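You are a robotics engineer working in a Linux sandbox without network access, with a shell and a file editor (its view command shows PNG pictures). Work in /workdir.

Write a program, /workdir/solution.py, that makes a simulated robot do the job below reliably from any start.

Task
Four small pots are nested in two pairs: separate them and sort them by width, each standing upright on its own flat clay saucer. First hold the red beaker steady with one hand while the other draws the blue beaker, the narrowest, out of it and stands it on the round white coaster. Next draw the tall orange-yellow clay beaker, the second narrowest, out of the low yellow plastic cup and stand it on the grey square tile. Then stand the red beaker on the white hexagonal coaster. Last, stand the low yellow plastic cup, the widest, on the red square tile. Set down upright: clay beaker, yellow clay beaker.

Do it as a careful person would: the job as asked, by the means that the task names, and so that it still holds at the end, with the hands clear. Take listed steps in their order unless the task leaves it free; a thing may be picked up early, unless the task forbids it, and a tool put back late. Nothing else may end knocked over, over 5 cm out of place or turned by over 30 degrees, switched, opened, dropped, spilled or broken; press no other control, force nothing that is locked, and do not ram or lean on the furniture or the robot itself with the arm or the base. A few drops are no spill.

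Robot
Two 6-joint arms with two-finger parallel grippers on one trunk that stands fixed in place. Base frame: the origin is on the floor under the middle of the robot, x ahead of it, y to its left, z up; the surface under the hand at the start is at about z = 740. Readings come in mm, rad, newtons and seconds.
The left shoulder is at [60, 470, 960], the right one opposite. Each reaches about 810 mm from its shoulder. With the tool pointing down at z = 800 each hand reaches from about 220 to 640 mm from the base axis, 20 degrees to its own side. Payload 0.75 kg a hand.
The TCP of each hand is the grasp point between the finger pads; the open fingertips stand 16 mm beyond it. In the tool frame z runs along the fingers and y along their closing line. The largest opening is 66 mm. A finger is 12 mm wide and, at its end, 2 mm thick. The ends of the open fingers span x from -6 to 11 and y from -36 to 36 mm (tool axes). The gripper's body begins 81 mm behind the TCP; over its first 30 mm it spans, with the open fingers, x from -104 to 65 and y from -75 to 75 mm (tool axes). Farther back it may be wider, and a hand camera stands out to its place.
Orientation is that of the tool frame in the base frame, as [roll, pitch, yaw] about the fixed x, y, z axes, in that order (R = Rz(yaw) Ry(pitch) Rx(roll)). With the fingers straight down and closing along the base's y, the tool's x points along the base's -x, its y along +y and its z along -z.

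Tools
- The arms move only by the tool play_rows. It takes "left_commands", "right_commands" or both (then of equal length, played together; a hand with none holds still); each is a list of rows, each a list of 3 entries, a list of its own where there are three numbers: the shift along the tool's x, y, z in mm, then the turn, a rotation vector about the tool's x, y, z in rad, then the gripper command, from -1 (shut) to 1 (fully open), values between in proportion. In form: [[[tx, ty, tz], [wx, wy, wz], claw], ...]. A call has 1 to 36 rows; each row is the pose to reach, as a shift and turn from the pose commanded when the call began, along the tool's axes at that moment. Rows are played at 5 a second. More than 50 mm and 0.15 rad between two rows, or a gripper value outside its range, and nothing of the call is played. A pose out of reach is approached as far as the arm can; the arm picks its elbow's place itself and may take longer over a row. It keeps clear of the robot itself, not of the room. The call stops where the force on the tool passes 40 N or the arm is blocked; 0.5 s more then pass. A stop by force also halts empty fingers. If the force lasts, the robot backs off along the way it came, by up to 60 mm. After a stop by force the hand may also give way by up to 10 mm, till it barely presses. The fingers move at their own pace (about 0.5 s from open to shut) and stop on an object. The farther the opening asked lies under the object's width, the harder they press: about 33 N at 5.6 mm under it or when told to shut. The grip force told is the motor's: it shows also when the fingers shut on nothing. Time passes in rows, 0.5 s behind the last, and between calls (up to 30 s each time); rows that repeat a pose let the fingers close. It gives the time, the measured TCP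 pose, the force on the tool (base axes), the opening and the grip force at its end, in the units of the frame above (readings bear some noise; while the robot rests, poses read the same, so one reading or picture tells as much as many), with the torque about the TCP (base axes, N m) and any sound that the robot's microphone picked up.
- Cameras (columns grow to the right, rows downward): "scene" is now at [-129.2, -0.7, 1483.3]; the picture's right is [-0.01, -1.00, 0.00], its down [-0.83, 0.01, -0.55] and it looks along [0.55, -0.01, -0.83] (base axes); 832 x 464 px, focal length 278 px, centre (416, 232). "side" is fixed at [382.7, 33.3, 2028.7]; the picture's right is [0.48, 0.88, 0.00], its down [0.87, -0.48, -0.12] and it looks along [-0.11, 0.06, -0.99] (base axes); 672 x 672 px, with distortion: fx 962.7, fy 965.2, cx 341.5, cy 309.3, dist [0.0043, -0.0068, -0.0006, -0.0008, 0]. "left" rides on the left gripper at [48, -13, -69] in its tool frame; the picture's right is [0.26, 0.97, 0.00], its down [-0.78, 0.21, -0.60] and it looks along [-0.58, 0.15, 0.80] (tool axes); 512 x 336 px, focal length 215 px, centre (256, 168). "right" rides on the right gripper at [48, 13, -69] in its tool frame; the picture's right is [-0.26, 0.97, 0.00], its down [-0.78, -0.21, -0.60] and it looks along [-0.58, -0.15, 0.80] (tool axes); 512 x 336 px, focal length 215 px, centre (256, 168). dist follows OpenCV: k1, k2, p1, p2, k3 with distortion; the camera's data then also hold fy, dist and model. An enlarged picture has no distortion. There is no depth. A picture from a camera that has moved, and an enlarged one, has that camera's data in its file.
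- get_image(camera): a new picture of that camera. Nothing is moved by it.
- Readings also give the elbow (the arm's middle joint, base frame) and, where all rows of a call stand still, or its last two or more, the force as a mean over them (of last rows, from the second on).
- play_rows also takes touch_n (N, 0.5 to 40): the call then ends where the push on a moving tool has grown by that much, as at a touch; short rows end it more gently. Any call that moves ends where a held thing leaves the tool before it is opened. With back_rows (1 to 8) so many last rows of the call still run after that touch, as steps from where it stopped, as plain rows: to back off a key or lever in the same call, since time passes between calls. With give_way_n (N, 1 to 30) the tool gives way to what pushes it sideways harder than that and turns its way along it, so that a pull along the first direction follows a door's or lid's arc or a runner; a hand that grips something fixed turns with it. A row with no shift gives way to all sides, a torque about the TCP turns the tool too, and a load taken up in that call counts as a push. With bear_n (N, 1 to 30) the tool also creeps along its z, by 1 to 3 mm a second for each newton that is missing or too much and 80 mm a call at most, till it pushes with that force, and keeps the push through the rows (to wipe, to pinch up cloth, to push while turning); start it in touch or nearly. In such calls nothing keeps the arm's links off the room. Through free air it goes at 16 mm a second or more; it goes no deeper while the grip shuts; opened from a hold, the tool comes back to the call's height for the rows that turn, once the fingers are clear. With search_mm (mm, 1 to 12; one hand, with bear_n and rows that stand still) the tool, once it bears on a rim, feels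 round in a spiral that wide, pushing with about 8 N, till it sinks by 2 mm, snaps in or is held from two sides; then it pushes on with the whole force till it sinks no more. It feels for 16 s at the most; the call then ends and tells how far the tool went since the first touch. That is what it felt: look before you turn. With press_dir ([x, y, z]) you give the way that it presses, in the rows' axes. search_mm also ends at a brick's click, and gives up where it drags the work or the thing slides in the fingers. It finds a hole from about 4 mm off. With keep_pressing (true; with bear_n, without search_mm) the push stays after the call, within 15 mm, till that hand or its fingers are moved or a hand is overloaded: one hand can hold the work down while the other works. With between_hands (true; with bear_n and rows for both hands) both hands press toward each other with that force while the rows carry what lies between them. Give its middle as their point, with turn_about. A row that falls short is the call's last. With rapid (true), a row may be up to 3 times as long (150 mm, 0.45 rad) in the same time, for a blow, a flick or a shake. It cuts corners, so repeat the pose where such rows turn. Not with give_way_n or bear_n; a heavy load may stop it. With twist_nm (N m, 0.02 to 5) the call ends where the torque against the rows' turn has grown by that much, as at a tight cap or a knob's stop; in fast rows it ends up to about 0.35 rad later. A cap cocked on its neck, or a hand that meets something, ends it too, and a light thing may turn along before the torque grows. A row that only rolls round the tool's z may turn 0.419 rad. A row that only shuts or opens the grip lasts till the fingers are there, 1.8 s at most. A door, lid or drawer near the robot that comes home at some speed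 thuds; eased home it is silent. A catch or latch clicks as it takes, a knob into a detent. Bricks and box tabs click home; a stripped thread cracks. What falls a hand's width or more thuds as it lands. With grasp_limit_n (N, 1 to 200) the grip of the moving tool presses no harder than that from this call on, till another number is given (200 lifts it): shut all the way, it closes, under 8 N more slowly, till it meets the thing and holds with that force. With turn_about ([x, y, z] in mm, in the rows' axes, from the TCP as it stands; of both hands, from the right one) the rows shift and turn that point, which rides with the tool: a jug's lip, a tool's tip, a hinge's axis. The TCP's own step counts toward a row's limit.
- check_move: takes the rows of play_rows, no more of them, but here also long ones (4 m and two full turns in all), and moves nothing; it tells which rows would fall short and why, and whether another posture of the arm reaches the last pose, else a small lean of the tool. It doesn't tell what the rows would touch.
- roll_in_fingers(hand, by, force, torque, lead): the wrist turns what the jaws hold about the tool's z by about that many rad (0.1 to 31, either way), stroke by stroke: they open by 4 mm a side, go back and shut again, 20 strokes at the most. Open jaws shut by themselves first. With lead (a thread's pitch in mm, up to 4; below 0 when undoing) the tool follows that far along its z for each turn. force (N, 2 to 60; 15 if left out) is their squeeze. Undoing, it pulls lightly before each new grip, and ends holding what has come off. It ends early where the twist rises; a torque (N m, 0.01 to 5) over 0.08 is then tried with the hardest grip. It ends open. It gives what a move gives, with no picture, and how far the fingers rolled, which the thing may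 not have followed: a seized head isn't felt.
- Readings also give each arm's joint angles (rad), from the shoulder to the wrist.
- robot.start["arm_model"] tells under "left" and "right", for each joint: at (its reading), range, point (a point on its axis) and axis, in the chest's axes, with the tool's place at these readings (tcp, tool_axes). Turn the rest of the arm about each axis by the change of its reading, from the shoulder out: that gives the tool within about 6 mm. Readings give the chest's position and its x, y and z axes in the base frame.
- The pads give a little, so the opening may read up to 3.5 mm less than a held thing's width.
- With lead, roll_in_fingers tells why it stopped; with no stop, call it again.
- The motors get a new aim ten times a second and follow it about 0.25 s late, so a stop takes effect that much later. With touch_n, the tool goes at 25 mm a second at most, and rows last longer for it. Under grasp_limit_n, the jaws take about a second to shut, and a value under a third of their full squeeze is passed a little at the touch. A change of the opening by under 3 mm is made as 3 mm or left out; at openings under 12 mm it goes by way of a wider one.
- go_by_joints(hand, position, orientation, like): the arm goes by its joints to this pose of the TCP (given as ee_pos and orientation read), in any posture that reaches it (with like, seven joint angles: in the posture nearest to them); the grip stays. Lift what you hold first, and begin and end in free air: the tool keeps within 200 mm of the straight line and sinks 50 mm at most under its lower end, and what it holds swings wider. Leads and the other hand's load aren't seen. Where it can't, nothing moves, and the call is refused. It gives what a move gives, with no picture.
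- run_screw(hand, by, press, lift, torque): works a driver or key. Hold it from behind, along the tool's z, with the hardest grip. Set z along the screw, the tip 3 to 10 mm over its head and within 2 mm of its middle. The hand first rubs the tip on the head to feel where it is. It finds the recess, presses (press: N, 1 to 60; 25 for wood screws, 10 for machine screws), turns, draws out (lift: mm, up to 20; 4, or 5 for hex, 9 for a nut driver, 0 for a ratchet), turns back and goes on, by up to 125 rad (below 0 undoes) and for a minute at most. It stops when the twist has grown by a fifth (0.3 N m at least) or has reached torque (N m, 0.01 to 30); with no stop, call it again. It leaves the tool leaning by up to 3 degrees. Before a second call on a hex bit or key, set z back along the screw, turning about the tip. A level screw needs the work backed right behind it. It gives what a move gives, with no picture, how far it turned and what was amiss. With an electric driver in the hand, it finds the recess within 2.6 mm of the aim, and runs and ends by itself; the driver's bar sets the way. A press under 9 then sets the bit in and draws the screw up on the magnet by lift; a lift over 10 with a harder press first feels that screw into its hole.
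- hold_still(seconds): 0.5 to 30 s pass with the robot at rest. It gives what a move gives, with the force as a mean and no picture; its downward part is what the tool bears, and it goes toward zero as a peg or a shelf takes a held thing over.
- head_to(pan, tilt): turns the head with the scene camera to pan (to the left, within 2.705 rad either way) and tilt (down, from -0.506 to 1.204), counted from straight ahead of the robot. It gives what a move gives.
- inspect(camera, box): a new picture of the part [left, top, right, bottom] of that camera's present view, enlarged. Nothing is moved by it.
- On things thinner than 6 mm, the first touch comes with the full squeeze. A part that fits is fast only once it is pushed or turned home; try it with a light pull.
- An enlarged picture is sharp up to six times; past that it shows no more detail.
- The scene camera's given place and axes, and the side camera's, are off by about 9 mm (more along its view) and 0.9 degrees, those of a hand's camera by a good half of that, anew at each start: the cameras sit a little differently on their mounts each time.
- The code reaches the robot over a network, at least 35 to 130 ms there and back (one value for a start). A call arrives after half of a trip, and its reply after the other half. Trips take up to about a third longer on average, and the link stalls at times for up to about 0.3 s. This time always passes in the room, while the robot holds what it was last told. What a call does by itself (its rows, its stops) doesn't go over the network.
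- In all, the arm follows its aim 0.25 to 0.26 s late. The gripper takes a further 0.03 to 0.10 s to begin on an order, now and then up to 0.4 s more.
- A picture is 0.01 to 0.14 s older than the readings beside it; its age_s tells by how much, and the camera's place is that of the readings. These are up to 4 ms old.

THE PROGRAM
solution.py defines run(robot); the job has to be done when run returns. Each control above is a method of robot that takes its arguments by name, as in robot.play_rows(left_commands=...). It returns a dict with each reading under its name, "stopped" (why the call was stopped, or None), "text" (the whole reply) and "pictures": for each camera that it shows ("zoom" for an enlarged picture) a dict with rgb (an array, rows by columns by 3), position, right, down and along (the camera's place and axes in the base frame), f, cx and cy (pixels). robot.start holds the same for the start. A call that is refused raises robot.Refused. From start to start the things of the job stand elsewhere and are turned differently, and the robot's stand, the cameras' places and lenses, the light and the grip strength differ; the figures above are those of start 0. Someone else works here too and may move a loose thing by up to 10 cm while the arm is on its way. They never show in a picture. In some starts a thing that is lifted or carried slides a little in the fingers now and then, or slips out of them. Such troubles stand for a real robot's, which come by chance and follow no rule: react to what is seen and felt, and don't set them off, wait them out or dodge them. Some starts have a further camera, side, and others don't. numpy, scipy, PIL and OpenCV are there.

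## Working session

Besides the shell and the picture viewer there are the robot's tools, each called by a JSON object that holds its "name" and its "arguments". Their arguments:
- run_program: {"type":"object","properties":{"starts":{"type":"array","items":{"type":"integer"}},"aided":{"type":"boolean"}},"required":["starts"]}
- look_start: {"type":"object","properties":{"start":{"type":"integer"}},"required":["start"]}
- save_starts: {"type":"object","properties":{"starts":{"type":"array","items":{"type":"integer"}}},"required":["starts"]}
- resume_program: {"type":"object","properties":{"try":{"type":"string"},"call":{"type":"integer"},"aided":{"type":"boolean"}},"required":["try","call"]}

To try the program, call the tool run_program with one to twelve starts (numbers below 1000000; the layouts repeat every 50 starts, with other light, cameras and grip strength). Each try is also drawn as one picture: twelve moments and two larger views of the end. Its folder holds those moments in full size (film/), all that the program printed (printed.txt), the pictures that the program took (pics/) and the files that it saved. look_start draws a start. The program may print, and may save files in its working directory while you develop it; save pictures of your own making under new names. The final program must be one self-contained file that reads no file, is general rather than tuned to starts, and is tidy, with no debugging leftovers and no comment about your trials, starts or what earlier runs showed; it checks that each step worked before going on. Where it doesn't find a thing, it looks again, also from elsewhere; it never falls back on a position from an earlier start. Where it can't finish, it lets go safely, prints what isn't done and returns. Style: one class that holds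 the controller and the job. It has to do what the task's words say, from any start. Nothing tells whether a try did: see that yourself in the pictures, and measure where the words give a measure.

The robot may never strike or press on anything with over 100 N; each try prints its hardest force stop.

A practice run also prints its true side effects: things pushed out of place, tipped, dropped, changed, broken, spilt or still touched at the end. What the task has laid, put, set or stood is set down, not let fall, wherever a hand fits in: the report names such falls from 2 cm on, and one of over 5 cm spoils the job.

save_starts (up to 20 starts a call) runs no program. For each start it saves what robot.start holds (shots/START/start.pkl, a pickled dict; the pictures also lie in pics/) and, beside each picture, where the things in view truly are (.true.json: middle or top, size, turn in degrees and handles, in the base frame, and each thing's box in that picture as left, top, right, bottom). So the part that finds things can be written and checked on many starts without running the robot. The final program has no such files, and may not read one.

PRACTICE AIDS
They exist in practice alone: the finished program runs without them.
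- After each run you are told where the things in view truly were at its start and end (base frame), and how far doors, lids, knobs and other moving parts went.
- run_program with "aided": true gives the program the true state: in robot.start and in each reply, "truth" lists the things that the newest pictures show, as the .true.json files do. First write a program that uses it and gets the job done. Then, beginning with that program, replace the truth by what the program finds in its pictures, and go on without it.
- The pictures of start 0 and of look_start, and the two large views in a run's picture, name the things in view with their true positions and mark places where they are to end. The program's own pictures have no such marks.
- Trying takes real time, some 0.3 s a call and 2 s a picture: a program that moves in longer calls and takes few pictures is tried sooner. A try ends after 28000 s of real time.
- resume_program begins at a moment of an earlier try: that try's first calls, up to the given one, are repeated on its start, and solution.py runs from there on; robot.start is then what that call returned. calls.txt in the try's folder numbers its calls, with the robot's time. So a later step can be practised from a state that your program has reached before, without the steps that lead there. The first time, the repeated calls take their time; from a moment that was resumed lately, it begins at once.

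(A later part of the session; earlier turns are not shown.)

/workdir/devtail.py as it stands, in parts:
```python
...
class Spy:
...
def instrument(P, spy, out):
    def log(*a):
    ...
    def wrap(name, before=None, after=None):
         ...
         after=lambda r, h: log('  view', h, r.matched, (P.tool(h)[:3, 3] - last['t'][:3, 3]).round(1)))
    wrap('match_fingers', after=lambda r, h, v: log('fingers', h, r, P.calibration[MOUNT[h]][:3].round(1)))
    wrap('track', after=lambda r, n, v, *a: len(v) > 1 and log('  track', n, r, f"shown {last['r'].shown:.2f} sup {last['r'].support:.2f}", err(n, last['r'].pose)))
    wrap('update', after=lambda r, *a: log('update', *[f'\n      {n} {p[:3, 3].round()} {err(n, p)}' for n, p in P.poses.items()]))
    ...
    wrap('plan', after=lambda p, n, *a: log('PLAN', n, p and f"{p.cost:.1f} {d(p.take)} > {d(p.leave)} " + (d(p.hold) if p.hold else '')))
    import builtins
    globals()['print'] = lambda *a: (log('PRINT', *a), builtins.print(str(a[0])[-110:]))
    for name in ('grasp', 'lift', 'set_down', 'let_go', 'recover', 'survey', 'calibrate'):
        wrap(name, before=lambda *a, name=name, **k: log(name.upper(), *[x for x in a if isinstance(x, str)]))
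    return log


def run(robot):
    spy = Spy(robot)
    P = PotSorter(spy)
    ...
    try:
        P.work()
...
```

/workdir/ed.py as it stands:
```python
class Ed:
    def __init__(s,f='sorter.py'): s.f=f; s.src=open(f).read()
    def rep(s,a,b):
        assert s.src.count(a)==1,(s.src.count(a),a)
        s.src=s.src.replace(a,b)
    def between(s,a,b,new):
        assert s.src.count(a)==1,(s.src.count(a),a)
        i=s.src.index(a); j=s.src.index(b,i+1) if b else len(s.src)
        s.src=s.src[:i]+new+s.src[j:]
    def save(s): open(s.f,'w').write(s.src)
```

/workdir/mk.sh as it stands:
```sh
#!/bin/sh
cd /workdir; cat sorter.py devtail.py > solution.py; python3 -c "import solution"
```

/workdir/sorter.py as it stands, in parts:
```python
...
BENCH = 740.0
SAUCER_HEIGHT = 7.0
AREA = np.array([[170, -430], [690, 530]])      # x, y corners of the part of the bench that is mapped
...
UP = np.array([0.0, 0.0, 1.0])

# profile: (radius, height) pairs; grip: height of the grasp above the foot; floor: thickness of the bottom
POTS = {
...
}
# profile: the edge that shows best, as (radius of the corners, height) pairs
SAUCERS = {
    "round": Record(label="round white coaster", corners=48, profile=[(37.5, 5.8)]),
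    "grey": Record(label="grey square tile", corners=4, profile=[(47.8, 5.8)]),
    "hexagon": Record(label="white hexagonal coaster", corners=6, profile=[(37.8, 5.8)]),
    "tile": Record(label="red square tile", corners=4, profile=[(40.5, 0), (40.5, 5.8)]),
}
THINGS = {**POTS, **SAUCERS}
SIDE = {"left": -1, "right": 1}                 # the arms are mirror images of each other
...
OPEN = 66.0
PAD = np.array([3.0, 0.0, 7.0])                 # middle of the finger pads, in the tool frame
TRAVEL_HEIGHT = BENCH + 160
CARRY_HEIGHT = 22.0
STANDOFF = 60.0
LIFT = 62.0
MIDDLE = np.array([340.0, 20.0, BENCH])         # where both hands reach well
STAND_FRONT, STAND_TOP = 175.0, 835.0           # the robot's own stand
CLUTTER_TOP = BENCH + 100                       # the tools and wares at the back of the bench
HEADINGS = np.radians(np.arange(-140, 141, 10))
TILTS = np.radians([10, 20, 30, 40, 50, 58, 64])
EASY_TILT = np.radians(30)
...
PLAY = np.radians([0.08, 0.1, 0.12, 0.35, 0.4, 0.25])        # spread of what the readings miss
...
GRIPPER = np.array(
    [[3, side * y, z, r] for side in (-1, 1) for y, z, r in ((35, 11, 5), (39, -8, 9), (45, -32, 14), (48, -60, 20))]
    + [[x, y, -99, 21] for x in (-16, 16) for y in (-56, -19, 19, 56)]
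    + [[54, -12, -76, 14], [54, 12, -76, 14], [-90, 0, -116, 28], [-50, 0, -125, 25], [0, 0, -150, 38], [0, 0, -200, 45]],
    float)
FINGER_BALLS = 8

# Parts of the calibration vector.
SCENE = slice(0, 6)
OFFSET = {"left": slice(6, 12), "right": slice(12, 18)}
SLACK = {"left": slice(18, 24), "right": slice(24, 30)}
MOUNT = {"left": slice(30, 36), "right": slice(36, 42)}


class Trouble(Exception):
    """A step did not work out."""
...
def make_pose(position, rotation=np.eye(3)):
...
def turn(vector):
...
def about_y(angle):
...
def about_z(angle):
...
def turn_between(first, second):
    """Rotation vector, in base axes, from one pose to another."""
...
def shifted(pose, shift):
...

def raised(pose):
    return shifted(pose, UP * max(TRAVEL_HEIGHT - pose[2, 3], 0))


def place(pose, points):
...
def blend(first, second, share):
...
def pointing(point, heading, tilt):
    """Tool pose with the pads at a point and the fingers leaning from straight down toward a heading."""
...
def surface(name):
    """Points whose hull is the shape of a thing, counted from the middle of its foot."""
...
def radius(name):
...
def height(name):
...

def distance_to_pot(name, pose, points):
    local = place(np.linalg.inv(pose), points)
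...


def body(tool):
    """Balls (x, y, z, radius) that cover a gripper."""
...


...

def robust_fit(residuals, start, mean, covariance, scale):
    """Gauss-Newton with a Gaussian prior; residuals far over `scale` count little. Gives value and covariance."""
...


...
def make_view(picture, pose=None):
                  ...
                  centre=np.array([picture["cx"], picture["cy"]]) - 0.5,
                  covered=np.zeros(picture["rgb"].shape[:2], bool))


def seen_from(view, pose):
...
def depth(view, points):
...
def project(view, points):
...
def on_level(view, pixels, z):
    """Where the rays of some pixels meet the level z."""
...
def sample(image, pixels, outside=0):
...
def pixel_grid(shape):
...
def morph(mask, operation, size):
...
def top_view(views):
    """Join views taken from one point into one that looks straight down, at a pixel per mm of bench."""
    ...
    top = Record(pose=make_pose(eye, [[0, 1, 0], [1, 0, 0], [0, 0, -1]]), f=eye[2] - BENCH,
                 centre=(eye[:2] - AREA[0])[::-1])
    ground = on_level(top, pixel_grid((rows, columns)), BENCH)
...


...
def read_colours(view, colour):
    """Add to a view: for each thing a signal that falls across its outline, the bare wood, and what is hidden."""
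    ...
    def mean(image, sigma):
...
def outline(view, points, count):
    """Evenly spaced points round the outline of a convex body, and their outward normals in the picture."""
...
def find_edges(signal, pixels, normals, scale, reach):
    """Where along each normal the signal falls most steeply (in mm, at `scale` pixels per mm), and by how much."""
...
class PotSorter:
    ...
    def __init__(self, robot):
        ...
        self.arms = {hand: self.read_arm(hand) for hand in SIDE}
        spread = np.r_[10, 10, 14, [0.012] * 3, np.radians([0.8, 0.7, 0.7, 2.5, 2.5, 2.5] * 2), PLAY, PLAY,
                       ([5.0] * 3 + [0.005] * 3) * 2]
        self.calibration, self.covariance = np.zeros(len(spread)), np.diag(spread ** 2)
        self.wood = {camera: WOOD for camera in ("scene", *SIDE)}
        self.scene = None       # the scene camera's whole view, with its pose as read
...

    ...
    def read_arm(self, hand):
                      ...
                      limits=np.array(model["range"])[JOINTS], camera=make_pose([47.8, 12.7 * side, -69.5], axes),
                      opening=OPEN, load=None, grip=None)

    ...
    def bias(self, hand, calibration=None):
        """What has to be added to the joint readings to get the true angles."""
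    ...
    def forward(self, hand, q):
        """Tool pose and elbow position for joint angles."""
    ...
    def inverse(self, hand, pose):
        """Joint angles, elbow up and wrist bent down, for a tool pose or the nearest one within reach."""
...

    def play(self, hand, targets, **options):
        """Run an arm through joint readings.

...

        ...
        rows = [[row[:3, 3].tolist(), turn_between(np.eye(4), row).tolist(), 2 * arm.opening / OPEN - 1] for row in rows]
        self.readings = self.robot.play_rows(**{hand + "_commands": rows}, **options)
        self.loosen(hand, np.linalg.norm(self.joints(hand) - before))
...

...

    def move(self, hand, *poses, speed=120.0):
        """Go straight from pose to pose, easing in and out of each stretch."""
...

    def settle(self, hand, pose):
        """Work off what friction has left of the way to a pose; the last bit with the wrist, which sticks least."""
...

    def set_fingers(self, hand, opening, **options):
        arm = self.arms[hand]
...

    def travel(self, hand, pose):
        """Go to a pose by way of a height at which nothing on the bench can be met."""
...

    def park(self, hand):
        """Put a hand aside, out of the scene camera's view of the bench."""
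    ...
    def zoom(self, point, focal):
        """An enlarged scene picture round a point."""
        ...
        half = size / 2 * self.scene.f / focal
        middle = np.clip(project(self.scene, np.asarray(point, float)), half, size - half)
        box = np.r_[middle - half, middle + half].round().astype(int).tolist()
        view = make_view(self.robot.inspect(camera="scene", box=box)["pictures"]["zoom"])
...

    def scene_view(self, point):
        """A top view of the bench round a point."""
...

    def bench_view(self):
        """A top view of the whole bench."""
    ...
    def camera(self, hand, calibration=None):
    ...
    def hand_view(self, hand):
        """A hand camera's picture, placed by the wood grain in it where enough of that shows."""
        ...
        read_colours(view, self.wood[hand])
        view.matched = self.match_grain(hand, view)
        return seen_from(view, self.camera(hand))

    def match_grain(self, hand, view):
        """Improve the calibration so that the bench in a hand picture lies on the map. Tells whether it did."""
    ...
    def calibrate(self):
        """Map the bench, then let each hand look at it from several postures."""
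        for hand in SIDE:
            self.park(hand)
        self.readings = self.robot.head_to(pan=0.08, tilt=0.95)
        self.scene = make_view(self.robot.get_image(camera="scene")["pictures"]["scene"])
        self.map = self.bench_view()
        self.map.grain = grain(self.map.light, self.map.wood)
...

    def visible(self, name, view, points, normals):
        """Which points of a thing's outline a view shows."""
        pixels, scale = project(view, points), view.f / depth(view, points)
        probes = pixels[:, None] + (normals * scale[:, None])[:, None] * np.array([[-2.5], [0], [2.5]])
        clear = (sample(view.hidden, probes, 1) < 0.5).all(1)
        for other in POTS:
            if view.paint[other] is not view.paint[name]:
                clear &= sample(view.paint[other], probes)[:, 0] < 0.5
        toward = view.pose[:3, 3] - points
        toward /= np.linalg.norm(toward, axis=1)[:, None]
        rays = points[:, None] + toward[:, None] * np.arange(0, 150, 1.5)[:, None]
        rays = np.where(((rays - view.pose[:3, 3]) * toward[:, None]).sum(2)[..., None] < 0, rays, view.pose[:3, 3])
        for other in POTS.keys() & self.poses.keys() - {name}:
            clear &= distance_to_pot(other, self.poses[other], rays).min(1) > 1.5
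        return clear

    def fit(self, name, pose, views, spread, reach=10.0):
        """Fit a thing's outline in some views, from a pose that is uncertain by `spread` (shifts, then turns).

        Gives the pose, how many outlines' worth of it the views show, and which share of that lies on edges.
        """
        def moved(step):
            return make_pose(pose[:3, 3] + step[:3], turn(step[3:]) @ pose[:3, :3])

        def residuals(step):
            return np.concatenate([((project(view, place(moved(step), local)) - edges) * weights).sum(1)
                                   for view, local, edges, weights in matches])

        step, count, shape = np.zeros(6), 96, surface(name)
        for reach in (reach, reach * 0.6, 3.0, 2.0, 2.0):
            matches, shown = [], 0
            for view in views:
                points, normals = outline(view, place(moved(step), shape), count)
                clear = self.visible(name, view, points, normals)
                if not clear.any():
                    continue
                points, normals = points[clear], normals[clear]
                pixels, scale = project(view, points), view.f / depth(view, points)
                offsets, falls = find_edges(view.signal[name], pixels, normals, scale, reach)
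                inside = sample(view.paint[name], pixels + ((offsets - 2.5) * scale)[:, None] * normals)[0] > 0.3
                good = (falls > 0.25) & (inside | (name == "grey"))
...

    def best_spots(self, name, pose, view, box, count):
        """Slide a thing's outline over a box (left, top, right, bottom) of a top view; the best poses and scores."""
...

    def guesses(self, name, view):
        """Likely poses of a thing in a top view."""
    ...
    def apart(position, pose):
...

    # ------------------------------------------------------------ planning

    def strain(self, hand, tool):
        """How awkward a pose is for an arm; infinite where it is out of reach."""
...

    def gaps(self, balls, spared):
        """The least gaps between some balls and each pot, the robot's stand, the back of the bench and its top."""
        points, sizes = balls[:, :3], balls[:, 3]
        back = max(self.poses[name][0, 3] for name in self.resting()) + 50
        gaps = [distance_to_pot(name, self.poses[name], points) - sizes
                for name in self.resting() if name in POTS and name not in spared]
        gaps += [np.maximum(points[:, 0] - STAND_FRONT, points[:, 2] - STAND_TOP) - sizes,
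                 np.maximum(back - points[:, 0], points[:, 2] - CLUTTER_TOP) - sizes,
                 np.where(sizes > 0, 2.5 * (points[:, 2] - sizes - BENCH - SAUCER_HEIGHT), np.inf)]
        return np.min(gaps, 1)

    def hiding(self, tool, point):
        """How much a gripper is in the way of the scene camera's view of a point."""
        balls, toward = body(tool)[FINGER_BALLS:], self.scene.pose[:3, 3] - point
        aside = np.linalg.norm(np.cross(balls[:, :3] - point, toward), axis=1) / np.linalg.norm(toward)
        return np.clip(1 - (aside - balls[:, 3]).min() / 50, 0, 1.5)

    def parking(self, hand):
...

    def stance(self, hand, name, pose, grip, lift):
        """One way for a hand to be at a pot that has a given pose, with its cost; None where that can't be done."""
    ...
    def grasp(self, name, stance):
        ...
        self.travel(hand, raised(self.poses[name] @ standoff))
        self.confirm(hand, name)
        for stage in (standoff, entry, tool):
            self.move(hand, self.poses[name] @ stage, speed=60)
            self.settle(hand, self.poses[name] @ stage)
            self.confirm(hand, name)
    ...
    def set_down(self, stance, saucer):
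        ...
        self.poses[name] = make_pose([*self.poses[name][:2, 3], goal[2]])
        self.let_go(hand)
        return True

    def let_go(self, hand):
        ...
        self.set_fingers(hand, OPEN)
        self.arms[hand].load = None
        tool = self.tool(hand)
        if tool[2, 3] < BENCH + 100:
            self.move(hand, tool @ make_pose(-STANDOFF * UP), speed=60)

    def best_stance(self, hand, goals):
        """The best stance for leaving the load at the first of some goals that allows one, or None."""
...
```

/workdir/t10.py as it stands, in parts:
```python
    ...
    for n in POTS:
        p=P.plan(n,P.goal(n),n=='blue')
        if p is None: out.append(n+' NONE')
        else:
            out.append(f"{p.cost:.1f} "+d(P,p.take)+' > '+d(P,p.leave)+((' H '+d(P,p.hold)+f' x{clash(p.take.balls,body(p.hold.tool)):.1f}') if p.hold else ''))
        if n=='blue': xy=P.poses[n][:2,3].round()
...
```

View /workdir/runs/008_start2/film/11_118s.png

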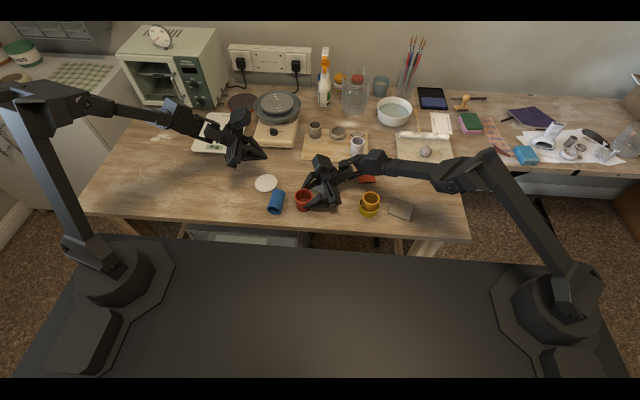

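```bash
cd /workdir && cat > edit5.py <<'EOF'
from ed import Ed
e=Ed()
e.between('# profile: (radius, height) pairs; grip','# profile: the edge that shows best','''# profile: (radius, height) pairs; grips: height of the grasp above the foot, when free and when nested;
# floor: thickness of the bottom
POTS = {
    "blue": Record(label="blue beaker", saucer="round", outer="red", grips=(46, 62), floor=6,
                   profile=[(20, 0), (21.2, 3), (21.9, 68), (20.6, 70.6)]),
    "orange": Record(label="orange-yellow clay beaker", saucer="grey", outer="yellow", grips=(38, 47), floor=6,
                     profile=[(22.6, 0), (24.3, 3), (24.9, 59), (23.7, 61.8)]),
    "red": Record(label="red beaker", saucer="hexagon", outer=None, grips=(29,), floor=6,
                  profile=[(25.3, 0), (26, 3), (27.4, 49), (27.3, 51.5), (26, 53)]),
    "yellow": Record(label="yellow plastic cup", saucer="tile", outer=None, grips=(22,), floor=4,
                     profile=[(28.6, 0), (30.7, 32.5)]),
}
''')
e.rep('HEADINGS = np.radians(np.arange(-140, 141, 10))','HEADINGS = np.radians(np.arange(-180, 180, 10))')
e.rep('''[[3, side * y, z, r] for side in (-1, 1) for y, z, r in ((35, 11, 5), (39, -8, 9), (45, -32, 14), (48, -60, 20))]''',
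'''[[x, side * y, z, r] for side in (-1, 1)
     for x, y, z, r in ((3, 35, 11, 5), (2, 37, -8, 11), (0, 42, -32, 16), (0, 47, -60, 21))]''')
e.between('def body(tool):','def robust_fit','''def body(tool, opening=OPEN):
    """Balls (x, y, z, radius) that cover a gripper."""
    centres = GRIPPER[:, :3].copy()
    centres[:FINGER_BALLS, 1] -= np.sign(centres[:FINGER_BALLS, 1]) * (OPEN - opening) / 2
    return np.c_[place(tool, centres), GRIPPER[:, 3]]


def ball_gaps(first, second):
    return np.linalg.norm(first[:, None, :3] - second[:, :3], axis=2) - first[:, 3:] - second[:, 3]


def risk(gaps):
    return np.sum((20 / gaps) ** 2) if np.min(gaps) > 4 else np.inf


def clash(first, second):
    """The risk that two grippers, given as balls, meet. The fingers are placed more exactly than the rest."""
    gaps = ball_gaps(first, second)
    fingers = (first[:, 3:] < 20) & (second[:, 3] < 20)
    return risk(np.array([gaps[fingers].min() * 1.5, gaps[~fingers].min() / 2]))


''')
e.rep('''def distance_to_pot(name''','''def middle(name, pose):
    return place(pose, UP * height(name) / 2)


def leaning(direction, angle):
    """The rotation that leans a pot toward a direction, with its x axis pointing as far down as it can."""
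    return about_z(direction) @ about_y(angle)


def distance_to_pot(name''')
e.rep('''                  covered=np.zeros(picture["rgb"].shape[:2], bool))''','''                  covered=np.zeros(picture["rgb"].shape[:2], bool), hand=None, doubt=0.0)''')
e.rep('''                 centre=(eye[:2] - AREA[0])[::-1])''','''                 centre=(eye[:2] - AREA[0])[::-1], hand=None, doubt=0.0)''')
e.between('    def move(self, hand, *poses','    def settle(','''    def between(self, hand, first, second, shares):
        """Poses on the straight line between two. In a wide turn the joints turn evenly, and so stay in range."""
        start, end = self.inverse(hand, first), self.inverse(hand, second)
        poses = [blend(first, second, share) for share in shares]
        if np.abs(end - start).max() > 1.5:
            for pose, share in zip(poses, shares):
                pose[:3, :3] = self.forward(hand, start + share * (end - start))[0][:3, :3]
        return poses

    def route(self, hand, first, second, speed):
        """Poses a row apart from one pose to another, easing in and out."""
        coarse = self.between(hand, first, second, np.linspace(0, 1, 9))
        angle = 8 * max(np.linalg.norm(turn_between(*pair)) for pair in zip(coarse, coarse[1:]))
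        seconds = max(np.linalg.norm(second[:3, 3] - first[:3, 3]) / speed, angle / 0.4)
        shares = np.linspace(0, 1, int(seconds * 5) + 2)[1:]
        return self.between(hand, first, second, shares - 0.03 * np.sin(2 * np.pi * shares))

    def move(self, hand, *poses, speed=120.0):
        """Go straight from pose to pose."""
        path = [step for pair in zip([self.tool(hand), *poses], poses) for step in self.route(hand, *pair, speed)]
        targets = [self.inverse(hand, pose) - self.bias(hand) for pose in path]
        for part in np.array_split(targets, len(targets) // 33 + 1):
            self.play(hand, list(part))

''')
e.rep('''    def play(self, hand, targets, **options):''','''    def play(self, hand, targets):''')
e.rep('''{hand + "_commands": rows}, **options)''','''{hand + "_commands": rows})''')
e.between('    def set_fingers(','    def travel(','''    def set_fingers(self, hand, opening):
        self.arms[hand].opening = opening
        self.readings = self.robot.play_rows(**{hand + "_commands": [[[0, 0, 0], [0, 0, 0], 2 * opening / OPEN - 1]] * 5})

''')
e.rep('''        middle = np.clip(project(self.scene, np.asarray(point, float)), half, size - half)
        box = np.r_[middle - half, middle + half]''','''        centre = np.clip(project(self.scene, np.asarray(point, float)), half, size - half)
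        box = np.r_[centre - half, centre + half]''')
e.between('    def scene_view(','    def bench_view(','')
e.rep('''        view.matched = self.match_grain(hand, view)
''','''        view.matched = self.match_grain(hand, view)
        view.hand, view.doubt = hand, 1.0 if view.matched else 4.0
''')
e.rep('''            self.park(hand)

    # ------------------------------------------------------------ finding things''','''            self.park(hand)
        self.calibrated = True

    # ------------------------------------------------------------ finding things''')
e.rep('''        """Map the bench, then let each hand look at it from several postures."""
        for hand in SIDE:
            self.park(hand)
''','''        """Map the bench, then let each hand look at it from several postures."""
        spread = np.r_[10, 10, 14, [0.012] * 3, np.radians([0.8, 0.7, 0.7, 2.5, 2.5, 2.5] * 2), PLAY, PLAY,
                       ([5.0] * 3 + [0.005] * 3) * 2]
        self.calibration, self.covariance = np.zeros(len(spread)), np.diag(spread ** 2)
''')
e.rep('''        spread = np.r_[10, 10, 14, [0.012] * 3, np.radians([0.8, 0.7, 0.7, 2.5, 2.5, 2.5] * 2), PLAY, PLAY,
                       ([5.0] * 3 + [0.005] * 3) * 2]
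        self.calibration, self.covariance = np.zeros(len(spread)), np.diag(spread ** 2)
        self.wood =''','''        self.calibration, self.covariance = np.zeros(len(SPREAD)), np.diag(SPREAD ** 2)
        self.calibrated = False
        self.wood =''')
e.rep('''        spread = np.r_[10, 10, 14, [0.012] * 3, np.radians([0.8, 0.7, 0.7, 2.5, 2.5, 2.5] * 2), PLAY, PLAY,
                       ([5.0] * 3 + [0.005] * 3) * 2]
        self.calibration, self.covariance = np.zeros(len(spread)), np.diag(spread ** 2)
''','''        self.calibration, self.covariance = np.zeros(len(SPREAD)), np.diag(SPREAD ** 2)
''')
e.rep('''# Parts of the calibration vector.
''','''# Parts of the calibration vector, and how uncertain it is at first.
''')
e.rep('''MOUNT = {"left": slice(30, 36), "right": slice(36, 42)}
''','''MOUNT = {"left": slice(30, 36), "right": slice(36, 42)}
SPREAD = np.r_[10, 10, 14, [0.012] * 3, np.radians([0.8, 0.7, 0.7, 2.5, 2.5, 2.5] * 2), PLAY, PLAY,
               ([5.0] * 3 + [0.005] * 3) * 2]
''')
e.between('    def visible(self, name','    def best_spots(','''    def visible(self, name, view, points, normals):
        """Which points of a thing's outline a view shows."""
        pixels, scale = project(view, points), view.f / depth(view, points)
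        probes = pixels[:, None] + (normals * scale[:, None])[:, None] * np.array([[-2.5], [0], [2.5]])
        clear = (sample(view.hidden, probes, 1) < 0.5).all(1)
        for other in POTS:
            if view.paint[other] is not view.paint[name]:
                clear &= sample(view.paint[other], probes)[:, 0] < 0.5
        behind = on_level(view, probes[:, 2], BENCH + SAUCER_HEIGHT)
        for other in SAUCERS.keys() & self.poses.keys() - {name}:
            if view.paint[other] is view.paint[name]:
                clear &= ((np.linalg.norm(behind - self.poses[other][:3, 3], axis=1) > radius(other) + 5)
                          | (sample(view.paint[other], probes)[:, 2] < 0.5))
        toward = view.pose[:3, 3] - points
        toward /= np.linalg.norm(toward, axis=1)[:, None]
        rays = points[:, None] + toward[:, None] * np.arange(0, 150, 1.5)[:, None]
        rays = np.where(((rays - view.pose[:3, 3]) * toward[:, None]).sum(2)[..., None] < 0, rays, view.pose[:3, 3])
        for other in POTS.keys() & self.poses.keys() - {name}:
            clear &= distance_to_pot(other, self.poses[other], rays).min(1) > 1.5
        return clear

    def fit(self, name, pose, views, spread, reach=10.0):
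        """Fit a thing's outline in some views, from a pose that is uncertain by `spread` (shifts, then turns).

        Gives the pose, how many outlines' worth of it the views show, which share of that lies on edges,
        and the nudge that makes a hand's view agree with the others.
        """
        def moved(step):
            return make_pose(pivot + step[:3], turn(step[3:6])) @ shifted(pose, -pivot)

        def nudged(view, step):
            return seen_from(view, shifted(view.pose, view.doubt * step[6:]))

        def residuals(step):
            return np.concatenate([((project(nudged(view, step), place(moved(step), local)) - edges) * weights).sum(1)
                                   for view, local, edges, weights in matches]) / noise

        step, count, noise, shape, pivot = np.zeros(9), 96, 3.0, surface(name), middle(name, pose)
        prior = np.diag(np.r_[np.maximum(spread, 1e-5), 1, 1, 1] ** 2)
        for reach in (reach, reach * 0.6, 3.0, 2.0, 2.0):
            matches, shown = [], 0
            for view in views:
                placed = nudged(view, step)
                points, normals = outline(placed, place(moved(step), shape), count)
                clear = self.visible(name, placed, points, normals)
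                if not clear.any():
                    continue
                points, normals = points[clear], normals[clear]
                pixels, scale = project(placed, points), view.f / depth(placed, points)
                offsets, falls = find_edges(view.signal[name], pixels, normals, scale, reach)
                inside = sample(view.paint[name], pixels + ((offsets - 2.5) * scale)[:, None] * normals)[0] > 0.3
                good = (falls > 0.25) & (inside | (name in SAUCERS))
                matches.append((view, place(np.linalg.inv(moved(step)), points[good]),
                                (pixels + (offsets * scale)[:, None] * normals)[good], (normals / scale[:, None])[good]))
                shown += clear.sum()
            if sum(len(match[1]) for match in matches) < 6:
                return Record(pose=pose, shown=shown / count, support=0.0, nudge=np.zeros(3))
            step = robust_fit(residuals, step, np.zeros(9), prior, reach / 2 / noise)[0]
        return Record(pose=moved(step), shown=shown / count, nudge=step[6:],
                      support=(np.abs(residuals(step)) * noise < 1.5).sum() / shown)

    def fit_resting(self, name, pose, views, reach=10.0):
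        """Fit a thing at rest. A pot is taken to stand straight unless it clearly leans."""
        if name in SAUCERS:
            return self.fit(name, pose, views, [12, 12, 0, 0, 0, 0.2], reach)
        straight = Record(support=0.0)
        if pose[2, 2] > 0.96:
            straight = self.fit(name, make_pose(middle(name, pose) - UP * height(name) / 2), views, [12, 12, 0, 0, 0, 0], reach)
            if straight.support > 0.8:
                return straight
        free = self.fit(name, pose, views, [12, 12, 4, 0.2, 0.2, 0.2], reach)
        return straight if straight.support > max(free.support - 0.15, 0) else free

    def adopt(self, name, result, views):
        """Take over what a fit has found."""
        self.poses[name] = result.pose
        for view in views:
            if view.hand:
                tool = self.tool(view.hand)
                self.calibration[SLACK[view.hand]] += (self.inverse(view.hand, shifted(tool, view.doubt * result.nudge))
                                                       - self.inverse(view.hand, tool))
                view.pose = self.camera(view.hand)

''')
e.between('    def guesses(self','    # ------------------------------------------------------------ planning','''    def guesses(self, name, view, leans):
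        """Likely poses of a thing in a top view; for a pot, with its axis leaning by one of some angles."""
        spots = []
        if name in SAUCERS:
            for angle in np.arange(0, 2 * np.pi / SAUCERS[name].corners, 0.14):
                pose = make_pose([*AREA.mean(0), BENCH], about_z(angle))
                spots += self.best_spots(name, pose, view, np.r_[0, 0, view.hidden.shape[::-1]], 3)
        else:
            _, _, stats, blobs = cv2.connectedComponentsWithStats(morph(view.paint[name], cv2.MORPH_OPEN, 3).astype(np.uint8))
            for blob, lean in product(blobs[1:][stats[1:, cv2.CC_STAT_AREA] > 120], leans):
                for direction in HEADINGS[::2] if lean else [0.0]:
                    pose = make_pose(BENCH * UP, leaning(direction, lean))
                    pose = shifted(pose, UP * (BENCH - place(pose, surface(name))[:, 2].min()))
                    pose = shifted(pose, on_level(view, blob, middle(name, pose)[2]) - middle(name, pose))
                    anchor = project(view, pose[:3, 3])
                    spots += self.best_spots(name, pose, view, np.r_[anchor - 70, anchor + 70], 2)
        return [pose for _, pose in sorted(spots, key=lambda spot: -spot[0])[:8]]

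    def grounded(self, name, pose, view):
        """A pot's pose, slid along the line of sight till the pot rests on what is under it."""
        level = BENCH
        if pose[2, 2] > 0.999:
            level += SAUCER_HEIGHT * any(apart(pose, self.poses[saucer]) < 30 for saucer in SAUCERS if saucer in self.poses)
        outer = POTS[name].outer
        if pose[2, 2] > 0.9 and outer in self.poses and self.upright(outer) and apart(pose, self.poses[outer]) < 9:
            level = self.poses[outer][2, 3] + POTS[outer].floor
        level += pose[2, 3] - place(pose, surface(name))[:, 2].min()
        return make_pose(on_level(view, project(view, pose[:3, 3]), level), pose[:3, :3])

    def filled(self, name, pose, view):
        """The share of the visible inside of a thing's outline that has its colour."""
        points = outline(view, place(pose, surface(name)), 32)[0]
        points = np.vstack([points.mean(0) + share * (points - points.mean(0)) for share in (0.3, 0.55, 0.8)])
        clear = self.visible(name, view, points, np.zeros((len(points), 2)))
        return sample(view.paint[name], project(view, points))[0][clear].mean() if clear.sum() > 5 else 1.0

    def candidates(self, name, view):
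        """Places where a top view may show a thing, with scores. Pots that lean or lie count only if none stands."""
        found = []
        for leans, weight in (([0.0], 1.0), ([np.pi / 2], 0.92), ([0.5, 1.0], 0.85)):
            for pose in self.guesses(name, view, leans):
                result = self.fit_resting(name, pose, [view], 5.0)
                score = weight * result.support * min(result.shown / 0.6, 1) * self.filled(name, result.pose, view) ** 0.5
                if result.support > 0.6 and result.shown > 0.3 and score > 0.4:
                    found.append(Record(name=name, pose=result.pose, score=score))
            if name in SAUCERS or any(candidate.score > 0.85 for candidate in found):
                break
        return found

    def search(self, view):
        """Look for all that is missing in a top view, the pots first. No two saucers can lie at one place."""
        for names in (POTS, SAUCERS):
            found = [candidate for name in names if name not in self.poses for candidate in self.candidates(name, view)]
            for best in sorted(found, key=lambda candidate: -candidate.score):
                taken = any(apart(best.pose, self.poses[other]) < 45 for other in SAUCERS if other in self.poses)
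                if best.name not in self.poses and not (taken and best.name in SAUCERS):
                    self.poses[best.name] = best.pose

    def track(self, name, views):
        """Correct the pose of a thing at rest. Tells whether it is still about where it was."""
        result = self.fit_resting(name, self.poses[name], views)
        if result.shown > 0.12 and result.support < 0.55:
            return False
        if result.shown > 0.3:
            self.adopt(name, result, views)
        return True

    def resting(self):
        """The names of the things that have been found and are not being carried, outer pots first."""
        carried = [arm.load for arm in self.arms.values()]
        return [name for name in (*reversed(POTS), *SAUCERS) if name in self.poses and name not in carried]

    def update(self, view):
        """Check everything against a top view, and search it for what has moved or is missing."""
        for name in self.resting():
            loaded = name in SAUCERS and any(apart(self.poses[name], self.poses[pot]) < 15 for pot in POTS if pot in self.poses)
            if not self.track(name, [view]) and not loaded:
                del self.poses[name]
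        self.search(view)
        for name in self.resting() * 2:
            if name in POTS:
                self.poses[name] = self.grounded(name, self.poses[name], view)
            self.track(name, [view])

    def missing(self):
        return [name for name in THINGS if name not in self.poses]

    def survey(self):
        """Find everything on the bench, from above and, for what doesn't show there, with the hand cameras."""
        self.bench = self.bench_view()
        self.update(self.bench)
        for hand, side in SIDE.items():
            for x, aside, heading in ((260, 300, 0.0), (330, 200, 1.2), (260, 40, 0.0), (330, 120, 2.0), (340, 200, -0.8)):
                if self.missing():
                    self.travel(hand, pointing(np.array([x, 40 - side * aside, TRAVEL_HEIGHT + 40]), side * heading, 0.0))
                    self.search(read_colours(top_view([self.hand_view(hand)]), self.wood[hand]))
            self.park(hand)
        if self.missing():
            raise Trouble("could not find the " + " and the ".join(THINGS[name].label for name in self.missing()))

    def look(self, hand, name):
        """Views of a thing from a hand's camera and from the scene camera."""
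        near = self.hand_view(hand)
        arm = self.arms[hand]
        if arm.load:
            self.poses[arm.load] = self.tool(hand) @ arm.grip
        return [near, read_colours(self.zoom(middle(name, self.poses[name]), 1650), self.wood["scene"])]

    def hollowness(self, name, pose, views):
        """How clearly some views show a mouth, rather than a flat bottom, at the end of a pot that is taken for its top."""
        radii, angles = np.meshgrid(radius(name) * np.array([0.2, 0.4, 0.6, 0.75]), HEADINGS)
        face = np.c_[(radii * np.cos(angles)).ravel(), (radii * np.sin(angles)).ravel(), np.zeros(radii.size)]
        evidence = 0.0
        for view, sign in product(views, (1, -1)):
            points = place(pose, face + UP * height(name) * (sign > 0))
            toward = view.pose[:3, 3] - points.mean(0)
            facing = sign * pose[:3, 2] @ toward / np.linalg.norm(toward)
            pixels = project(view, points)
            clear = (sample(view.covered, pixels, 1)[0] < 0.5) & (depth(view, points) > 10)
            if facing > 0.3 and clear.mean() > 0.7:
                shades = np.percentile(sample(view.light, pixels)[0][clear], [10, 90])
                evidence += sign * facing * np.clip(shades[1] - shades[0] - 0.25, -0.25, 0.25)
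        return evidence

    def examine(self, name):
        """Look at an end of a pot that leans or lies, to learn its exact pose and which end is its mouth."""
        pose = self.poses[name]
        direction = np.arctan2(pose[1, 2], pose[0, 2])
        looks = []
        for hand, heading in product(SIDE, direction + np.array([0, np.pi, -0.4, 0.4, np.pi - 0.4, np.pi + 0.4])):
            point = middle(name, pose) - about_z(heading)[:, 0] * 110
            tool = pointing(np.array([*point[:2], BENCH + 115]), heading, 0.0)
            cost = (max(self.strain(hand, tool), self.strain(hand, raised(tool))) + risk(self.gaps(body(tool), []))
                    + 5 * np.sin(heading - direction) ** 2)
            looks.append(Record(hand=hand, tool=tool, cost=cost))
        best = min(looks, key=lambda look: look.cost)
        if best.cost == np.inf:
            raise Trouble(f"the {POTS[name].label} lies out of reach")
        self.travel(best.hand, best.tool)
        views = self.look(best.hand, name)
        if not self.track(name, views):
            del self.poses[name]
            raise Trouble(f"the {POTS[name].label} does not lie as it seemed to")
        pose = self.poses[name]
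        flipped = pose[2, 2] < 0.5 and self.hollowness(name, pose, views) < 0
        axis = -pose[:3, 2] if flipped else pose[:3, 2]
        self.poses[name] = make_pose(middle(name, pose) - axis * height(name) / 2,
                                     leaning(np.arctan2(axis[1], axis[0]), np.arccos(np.clip(axis[2], -1, 1))))
        self.track(name, views)
        self.park(best.hand)

    def upright(self, name):
        return self.poses[name][2, 2] > 0.96

    def nested(self, name):
        outer = POTS[name].outer
        return outer in self.poses and distance_to_pot(outer, self.poses[outer], self.poses[name][:3, 3]) < -2

    def is_sorted(self, name):
        saucer = POTS[name].saucer
        return (name in self.poses and saucer in self.poses and self.upright(name) and not self.nested(name)
                and apart(self.poses[name], self.poses[saucer]) < 7)

''')
e.rep('''def raised(pose):''','''def apart(first, second):
    """The distance between two poses, seen from above."""
    return np.linalg.norm(first[:2, 3] - second[:2, 3])


def raised(pose):''')
e.between('    def gaps(self, balls','    def hiding(','''    def gaps(self, balls, spared):
        """The least gaps between some balls and each pot, the robot's stand, the back of the bench and its top."""
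        points, sizes = balls[:, :3], balls[:, 3]
        back = max(self.poses[name][0, 3] for name in self.resting()) + 50
        gaps = [distance_to_pot(name, self.poses[name], points) - sizes
                for name in self.resting() if name in POTS and name not in spared]
        gaps += [np.maximum(points[:, 0] - STAND_FRONT, points[:, 2] - STAND_TOP) - sizes,
                 np.maximum(back - points[:, 0], points[:, 2] - CLUTTER_TOP) - sizes,
                 2.5 * (points[:, 2] - sizes - BENCH - SAUCER_HEIGHT)]
        return np.min(gaps, 1)

    def group(self, name):
        """A pot and the one that it is nested with, if any."""
        return [name] + [pot for pot in POTS if pot in self.poses and pot != name and
                         (POTS[name].outer == pot and self.nested(name) or POTS[pot].outer == name and self.nested(pot))]

''')
e.between('    def stance(self','def run(robot)','''    def stance(self, hand, pose, grip, spared, lift=LIFT):
        """One way for a hand to be at a pot that has a given pose, with its cost; None where that can't be done."""
        tool = pose @ np.linalg.inv(grip)
        if self.strain(hand, tool) == np.inf:
            return None
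        standoff = tool @ make_pose(-STANDOFF * UP)
        above = raised(standoff)
        route = [tool, standoff, shifted(tool, lift * UP), blend(standoff, above, 0.5), above]
        way_in = self.between(hand, self.parking(hand), above, (0.4, 0.6, 0.8))
        balls = np.concatenate([body(step) for step in route])
        cost = (max(self.strain(hand, step) for step in route + way_in) + risk(self.gaps(balls, spared))
                + self.hiding(tool, pose[:3, 3]))
        return Record(hand=hand, pose=pose, grip=grip, tool=tool, balls=balls, cost=cost) if cost < np.inf else None

    def stances(self, hand, name, pose, tilt, spared, lift=LIFT):
        """The ways for a hand to be at a pot, with the fingers leaning by `tilt` from the pot's axis."""
        pads = POTS[name].grips[int(self.nested(name))] * UP
        stances = [self.stance(hand, pose, np.linalg.inv(pointing(pads, heading, tilt)), spared, lift) for heading in HEADINGS]
        return [stance for stance in stances if stance]

    def occupied(self, name, goal, spared):
        """Whether another pot is in the way of one that is to stand at a goal."""
        return any(distance_to_pot(pot, self.poses[pot], goal + 10 * UP) < radius(name) + 4
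                   for pot in self.resting() if pot in POTS and pot not in spared)

    def plan(self, name, goal):
        """The best way to bring a pot to a goal: stances for taking it, for leaving it and for the other hand.

        The other hand holds the red beaker while the blue one is drawn out of it.
        """
        def costs(stances, hold):
            return np.array([stance.cost + (clash(stance.balls, holder) if hold else 0) for stance in stances])

        best, outer, group = Record(cost=np.inf), POTS[name].outer, self.group(name)
        carried = [pot for pot in group if pot != outer]
        if self.occupied(name, goal, carried):
            return None
        for hand, other in (SIDE, reversed(SIDE)):
            holds = [None]
            if name == "blue" and self.nested(name):
                holds = [hold for tilt in TILTS[-4:] for hold in self.stances(other, outer, self.poses[outer], tilt, group, 0)]
            for tilt in TILTS:
                takes = self.stances(hand, name, self.poses[name], tilt, group)
                leaves = self.stances(hand, name, make_pose(goal), tilt, carried) if takes else []
                swing = np.array([[np.linalg.norm(turn_between(take.tool, leave.tool)) for leave in leaves] for take in takes])
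                for hold in holds if leaves else []:
                    holder = hold and body(hold.tool, 2 * radius(outer))
                    total = (costs(takes, hold)[:, None] + costs(leaves, hold) + 0.7 * swing ** 2
                             + (hold.cost if hold else 0) + 4 * (tilt - EASY_TILT) ** 2)
                    i, j = np.unravel_index(total.argmin(), total.shape)
                    if total[i, j] < best.cost:
                        best = Record(cost=total[i, j], name=name, take=takes[i], leave=leaves[j], hold=hold)
        return best if best.cost < np.inf else None

    def goal(self, name):
        return self.poses[POTS[name].saucer][:3, 3] + SAUCER_HEIGHT * UP

    def free_spots(self):
        """Places on the bare bench with room for a pot and the fingers, those that both hands reach well first."""
        bare = morph(self.bench.wood, cv2.MORPH_CLOSE, 15)
        bare = cv2.distanceTransform(bare.astype(np.uint8), cv2.DIST_L2, 3) > 36
        spots = on_level(self.bench, pixel_grid(bare.shape)[::10, ::10][bare[::10, ::10]], BENCH)
        things = np.array([self.poses[name][:3, 3] for name in self.resting()])
        room = np.linalg.norm(spots[:, None, :2] - things[:, :2], axis=2).min(1)
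        spots, chosen = spots[(room > 85) & (spots[:, 0] < things[:, 0].max())], []
        for spot in spots[np.argsort(np.linalg.norm(spots - MIDDLE, axis=1))]:
            if all(np.linalg.norm(spot - other) > 50 for other in chosen):
                chosen.append(spot)
        return chosen[:6]

    def detour(self, name):
        """A plan that brings a pot, or one that is in its way, to a free place so that it can be sorted afterwards."""
        before, spots = dict(self.poses), self.free_spots()
        for mover in sorted(POTS, key=lambda pot: apart(before[pot], before[name])):
            carried = [pot for pot in self.group(mover) if pot != POTS[mover].outer]
            for spot in spots if mover == name or self.upright(mover) else []:
                plan = self.plan(mover, spot)
                if plan:
                    self.poses.update({pot: make_pose(spot + UP * POTS[mover].floor * (pot != mover)) for pot in carried})
                    helps = self.plan(name, self.goal(name))
                    self.poses.update(before)
                    if helps:
                        return plan
        raise Trouble(f"the {POTS[name].label} or its saucer is out of reach")

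    def best_stance(self, hand, goals):
        """The best stance for leaving the load at the first of some goals that allows one."""
        arm, other = self.arms[hand], self.other_gripper(hand)
        for goal in goals:
            if not self.occupied(arm.load, goal, []):
                stances = [self.stance(hand, make_pose(goal, about_z(heading)), arm.grip, []) for heading in HEADINGS]
                costs = [stance.cost + clash(stance.balls, other) if stance else np.inf for stance in stances]
                if min(costs) < np.inf:
                    return stances[np.argmin(costs)]
        raise Trouble(f"there is no room to put the {POTS[arm.load].label} down")

    def other_gripper(self, hand):
        other = next(other for other in SIDE if other != hand)
        return body(self.tool(other), self.readings[other + "_width"])

    # ------------------------------------------------------------ the job

    def confirm(self, hand, name):
        """Look at a pot again and correct its pose."""
        views = self.look(hand, name)
        for pot in [POTS[name].outer, name] if self.nested(name) else [name]:
            if not self.track(pot, views):
                raise Trouble(f"the {POTS[pot].label} is no longer where it was")

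    def grasp(self, name, stance):
        """Bring the open fingers round a pot, looking again at every stage, and shut them."""
        def target(stage):
            axes = Rotation.align_vectors([self.poses[name][:3, 2]], [stance.pose[:3, 2]])[0].as_matrix()
            return make_pose(self.poses[name][:3, 3], axes @ stance.pose[:3, :3]) @ stage

        hand, tool = stance.hand, np.linalg.inv(stance.grip)
        standoff = tool @ make_pose(-STANDOFF * UP)
        entry = shifted(tool, -24 * np.cross(tool[:3, 1], UP))
        self.travel(hand, raised(target(standoff)))
        self.confirm(hand, name)
        for stage in (standoff, entry, tool):
            self.move(hand, target(stage), speed=60)
            self.settle(hand, target(stage))
            self.confirm(hand, name)
            self.settle(hand, target(stage))
        self.set_fingers(hand, 0)
        self.check_grip(hand, name)

    def holds(self, hand, name):
        return abs(self.readings[hand + "_width"] - 2 * radius(name) + 1.5) < 6

    def check_grip(self, hand, name):
        if not self.holds(hand, name):
            raise Trouble(f"the {POTS[name].label} is not in the fingers")

    def measure_load(self, hand, views):
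        """Find how a pot sits in the fingers, where it may have slid down or swung round."""
        arm, tool = self.arms[hand], self.tool(hand)
        self.check_grip(hand, arm.load)
        results, pads = [], place(tool, PAD)
        for drop, swing in product((0, 12, 22), (0, -0.25, 0.25, -0.5, 0.5)):
            pose = make_pose(pads - drop * UP, turn(swing * tool[:3, 1])) @ shifted(tool @ arm.grip, -pads)
            results.append(self.fit(arm.load, pose, views, [5, 5, 5, 0.08, 0.08, 0.08]))
            if results[0].support > 0.75:
                break
        best = max(results, key=lambda result: result.support * min(result.shown, 0.5) + 0.05 * (result is results[0]))
        if best.support > 0.55:
            self.adopt(arm.load, best, views)
            arm.grip = np.linalg.inv(self.tool(hand)) @ best.pose

    def lift(self, hand, name):
        """Raise a grasped pot, out of the one round it if there is one."""
        arm, outer = self.arms[hand], POTS[name].outer if self.nested(name) else None
        rise = height(outer) - POTS[outer].floor + 14 if outer else CARRY_HEIGHT
        inner = [pot for pot in self.group(name) if POTS[pot].outer == name]
        arm.load, arm.grip = name, np.linalg.inv(self.tool(hand)) @ self.poses[name]
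        self.measure_load(hand, self.look(hand, name))
        for pot in inner:
            del self.poses[pot]
        self.move(hand, shifted(self.tool(hand), rise * UP), speed=40)
        self.measure_load(hand, self.look(hand, name))

    def standing(self, hand, position, like):
        """The tool pose, closest to a given one, at which the carried pot stands upright at a position."""
        pot = like @ self.arms[hand].grip
        level = Rotation.align_vectors([UP], [pot[:3, 2]])[0].as_matrix() @ pot[:3, :3]
        return make_pose(position, level) @ np.linalg.inv(self.arms[hand].grip)

    def carry(self, hand, tool):
        """Bring the load to a tool pose, no higher than is needed to clear the other pots and the other hand."""
        def clear(step):
            balls = np.r_[body(step), np.c_[place(step @ arm.grip, shell), np.zeros(len(shell))]]
            return min(self.gaps(balls, []).min(), ball_gaps(balls, other).min()) > 11

        def lowest(step):
            poses = [shifted(step, UP * (level - step[2, 3])) for level in np.arange(low, TRAVEL_HEIGHT + 20, 4)]
            return next(filter(clear, poses), poses[-1])[2, 3]

        arm, other, start = self.arms[hand], self.other_gripper(hand), self.tool(hand)
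        shell = np.vstack([surface(arm.load)[::4] * [1, 1, share] for share in (0.5, 1)])
        steps, low = [start] + self.route(hand, start, tool, 80), min(start[2, 3], tool[2, 3])
        needs = np.array([max(lowest(step), step[2, 3] * (step is start)) for step in steps])
        index = np.arange(len(steps))
        levels = (needs - 10 * np.maximum(np.abs(index[:, None] - index) - 1, 0)).max(1)
        self.move(hand, *[shifted(step, UP * (level - step[2, 3])) for step, level in zip(steps, levels)], tool)

    def set_down(self, stance, saucer):
        """Stand the load on a saucer, or without one on the bench. Tells whether the saucer was still there."""
        hand, name, goal = stance.hand, self.arms[stance.hand].load, stance.pose[:3, 3]
        self.carry(hand, self.standing(hand, goal + CARRY_HEIGHT * UP, stance.tool))
        for gap in (8, 4, -3, None):
            views = self.look(hand, name)
            self.measure_load(hand, views)
            if saucer and gap is not None and not self.track(saucer, views):
                self.move(hand, self.standing(hand, goal + CARRY_HEIGHT * UP, self.tool(hand)), speed=40)
                return False
            if gap is not None:
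                goal = self.goal(name) if saucer else goal
                tool = self.standing(hand, goal + gap * UP, self.tool(hand))
                self.move(hand, tool, speed=30)
                if gap > 0:
                    self.settle(hand, tool)
        self.poses[name] = make_pose([*self.poses[name][:2, 3], goal[2]])
        self.let_go(hand)
        return True

    def let_go(self, hand):
        """Open the fingers and draw them back."""
        if self.arms[hand].opening < OPEN:
            self.set_fingers(hand, OPEN)
        self.arms[hand].load = None
        tool = self.tool(hand)
        if tool[2, 3] < BENCH + 100:
            self.move(hand, tool @ make_pose(-STANDOFF * UP), speed=60)

    def deliver(self, stance):
        """Stand the load on its saucer, finding that again if it has been moved."""
        hand, name = stance.hand, self.arms[stance.hand].load
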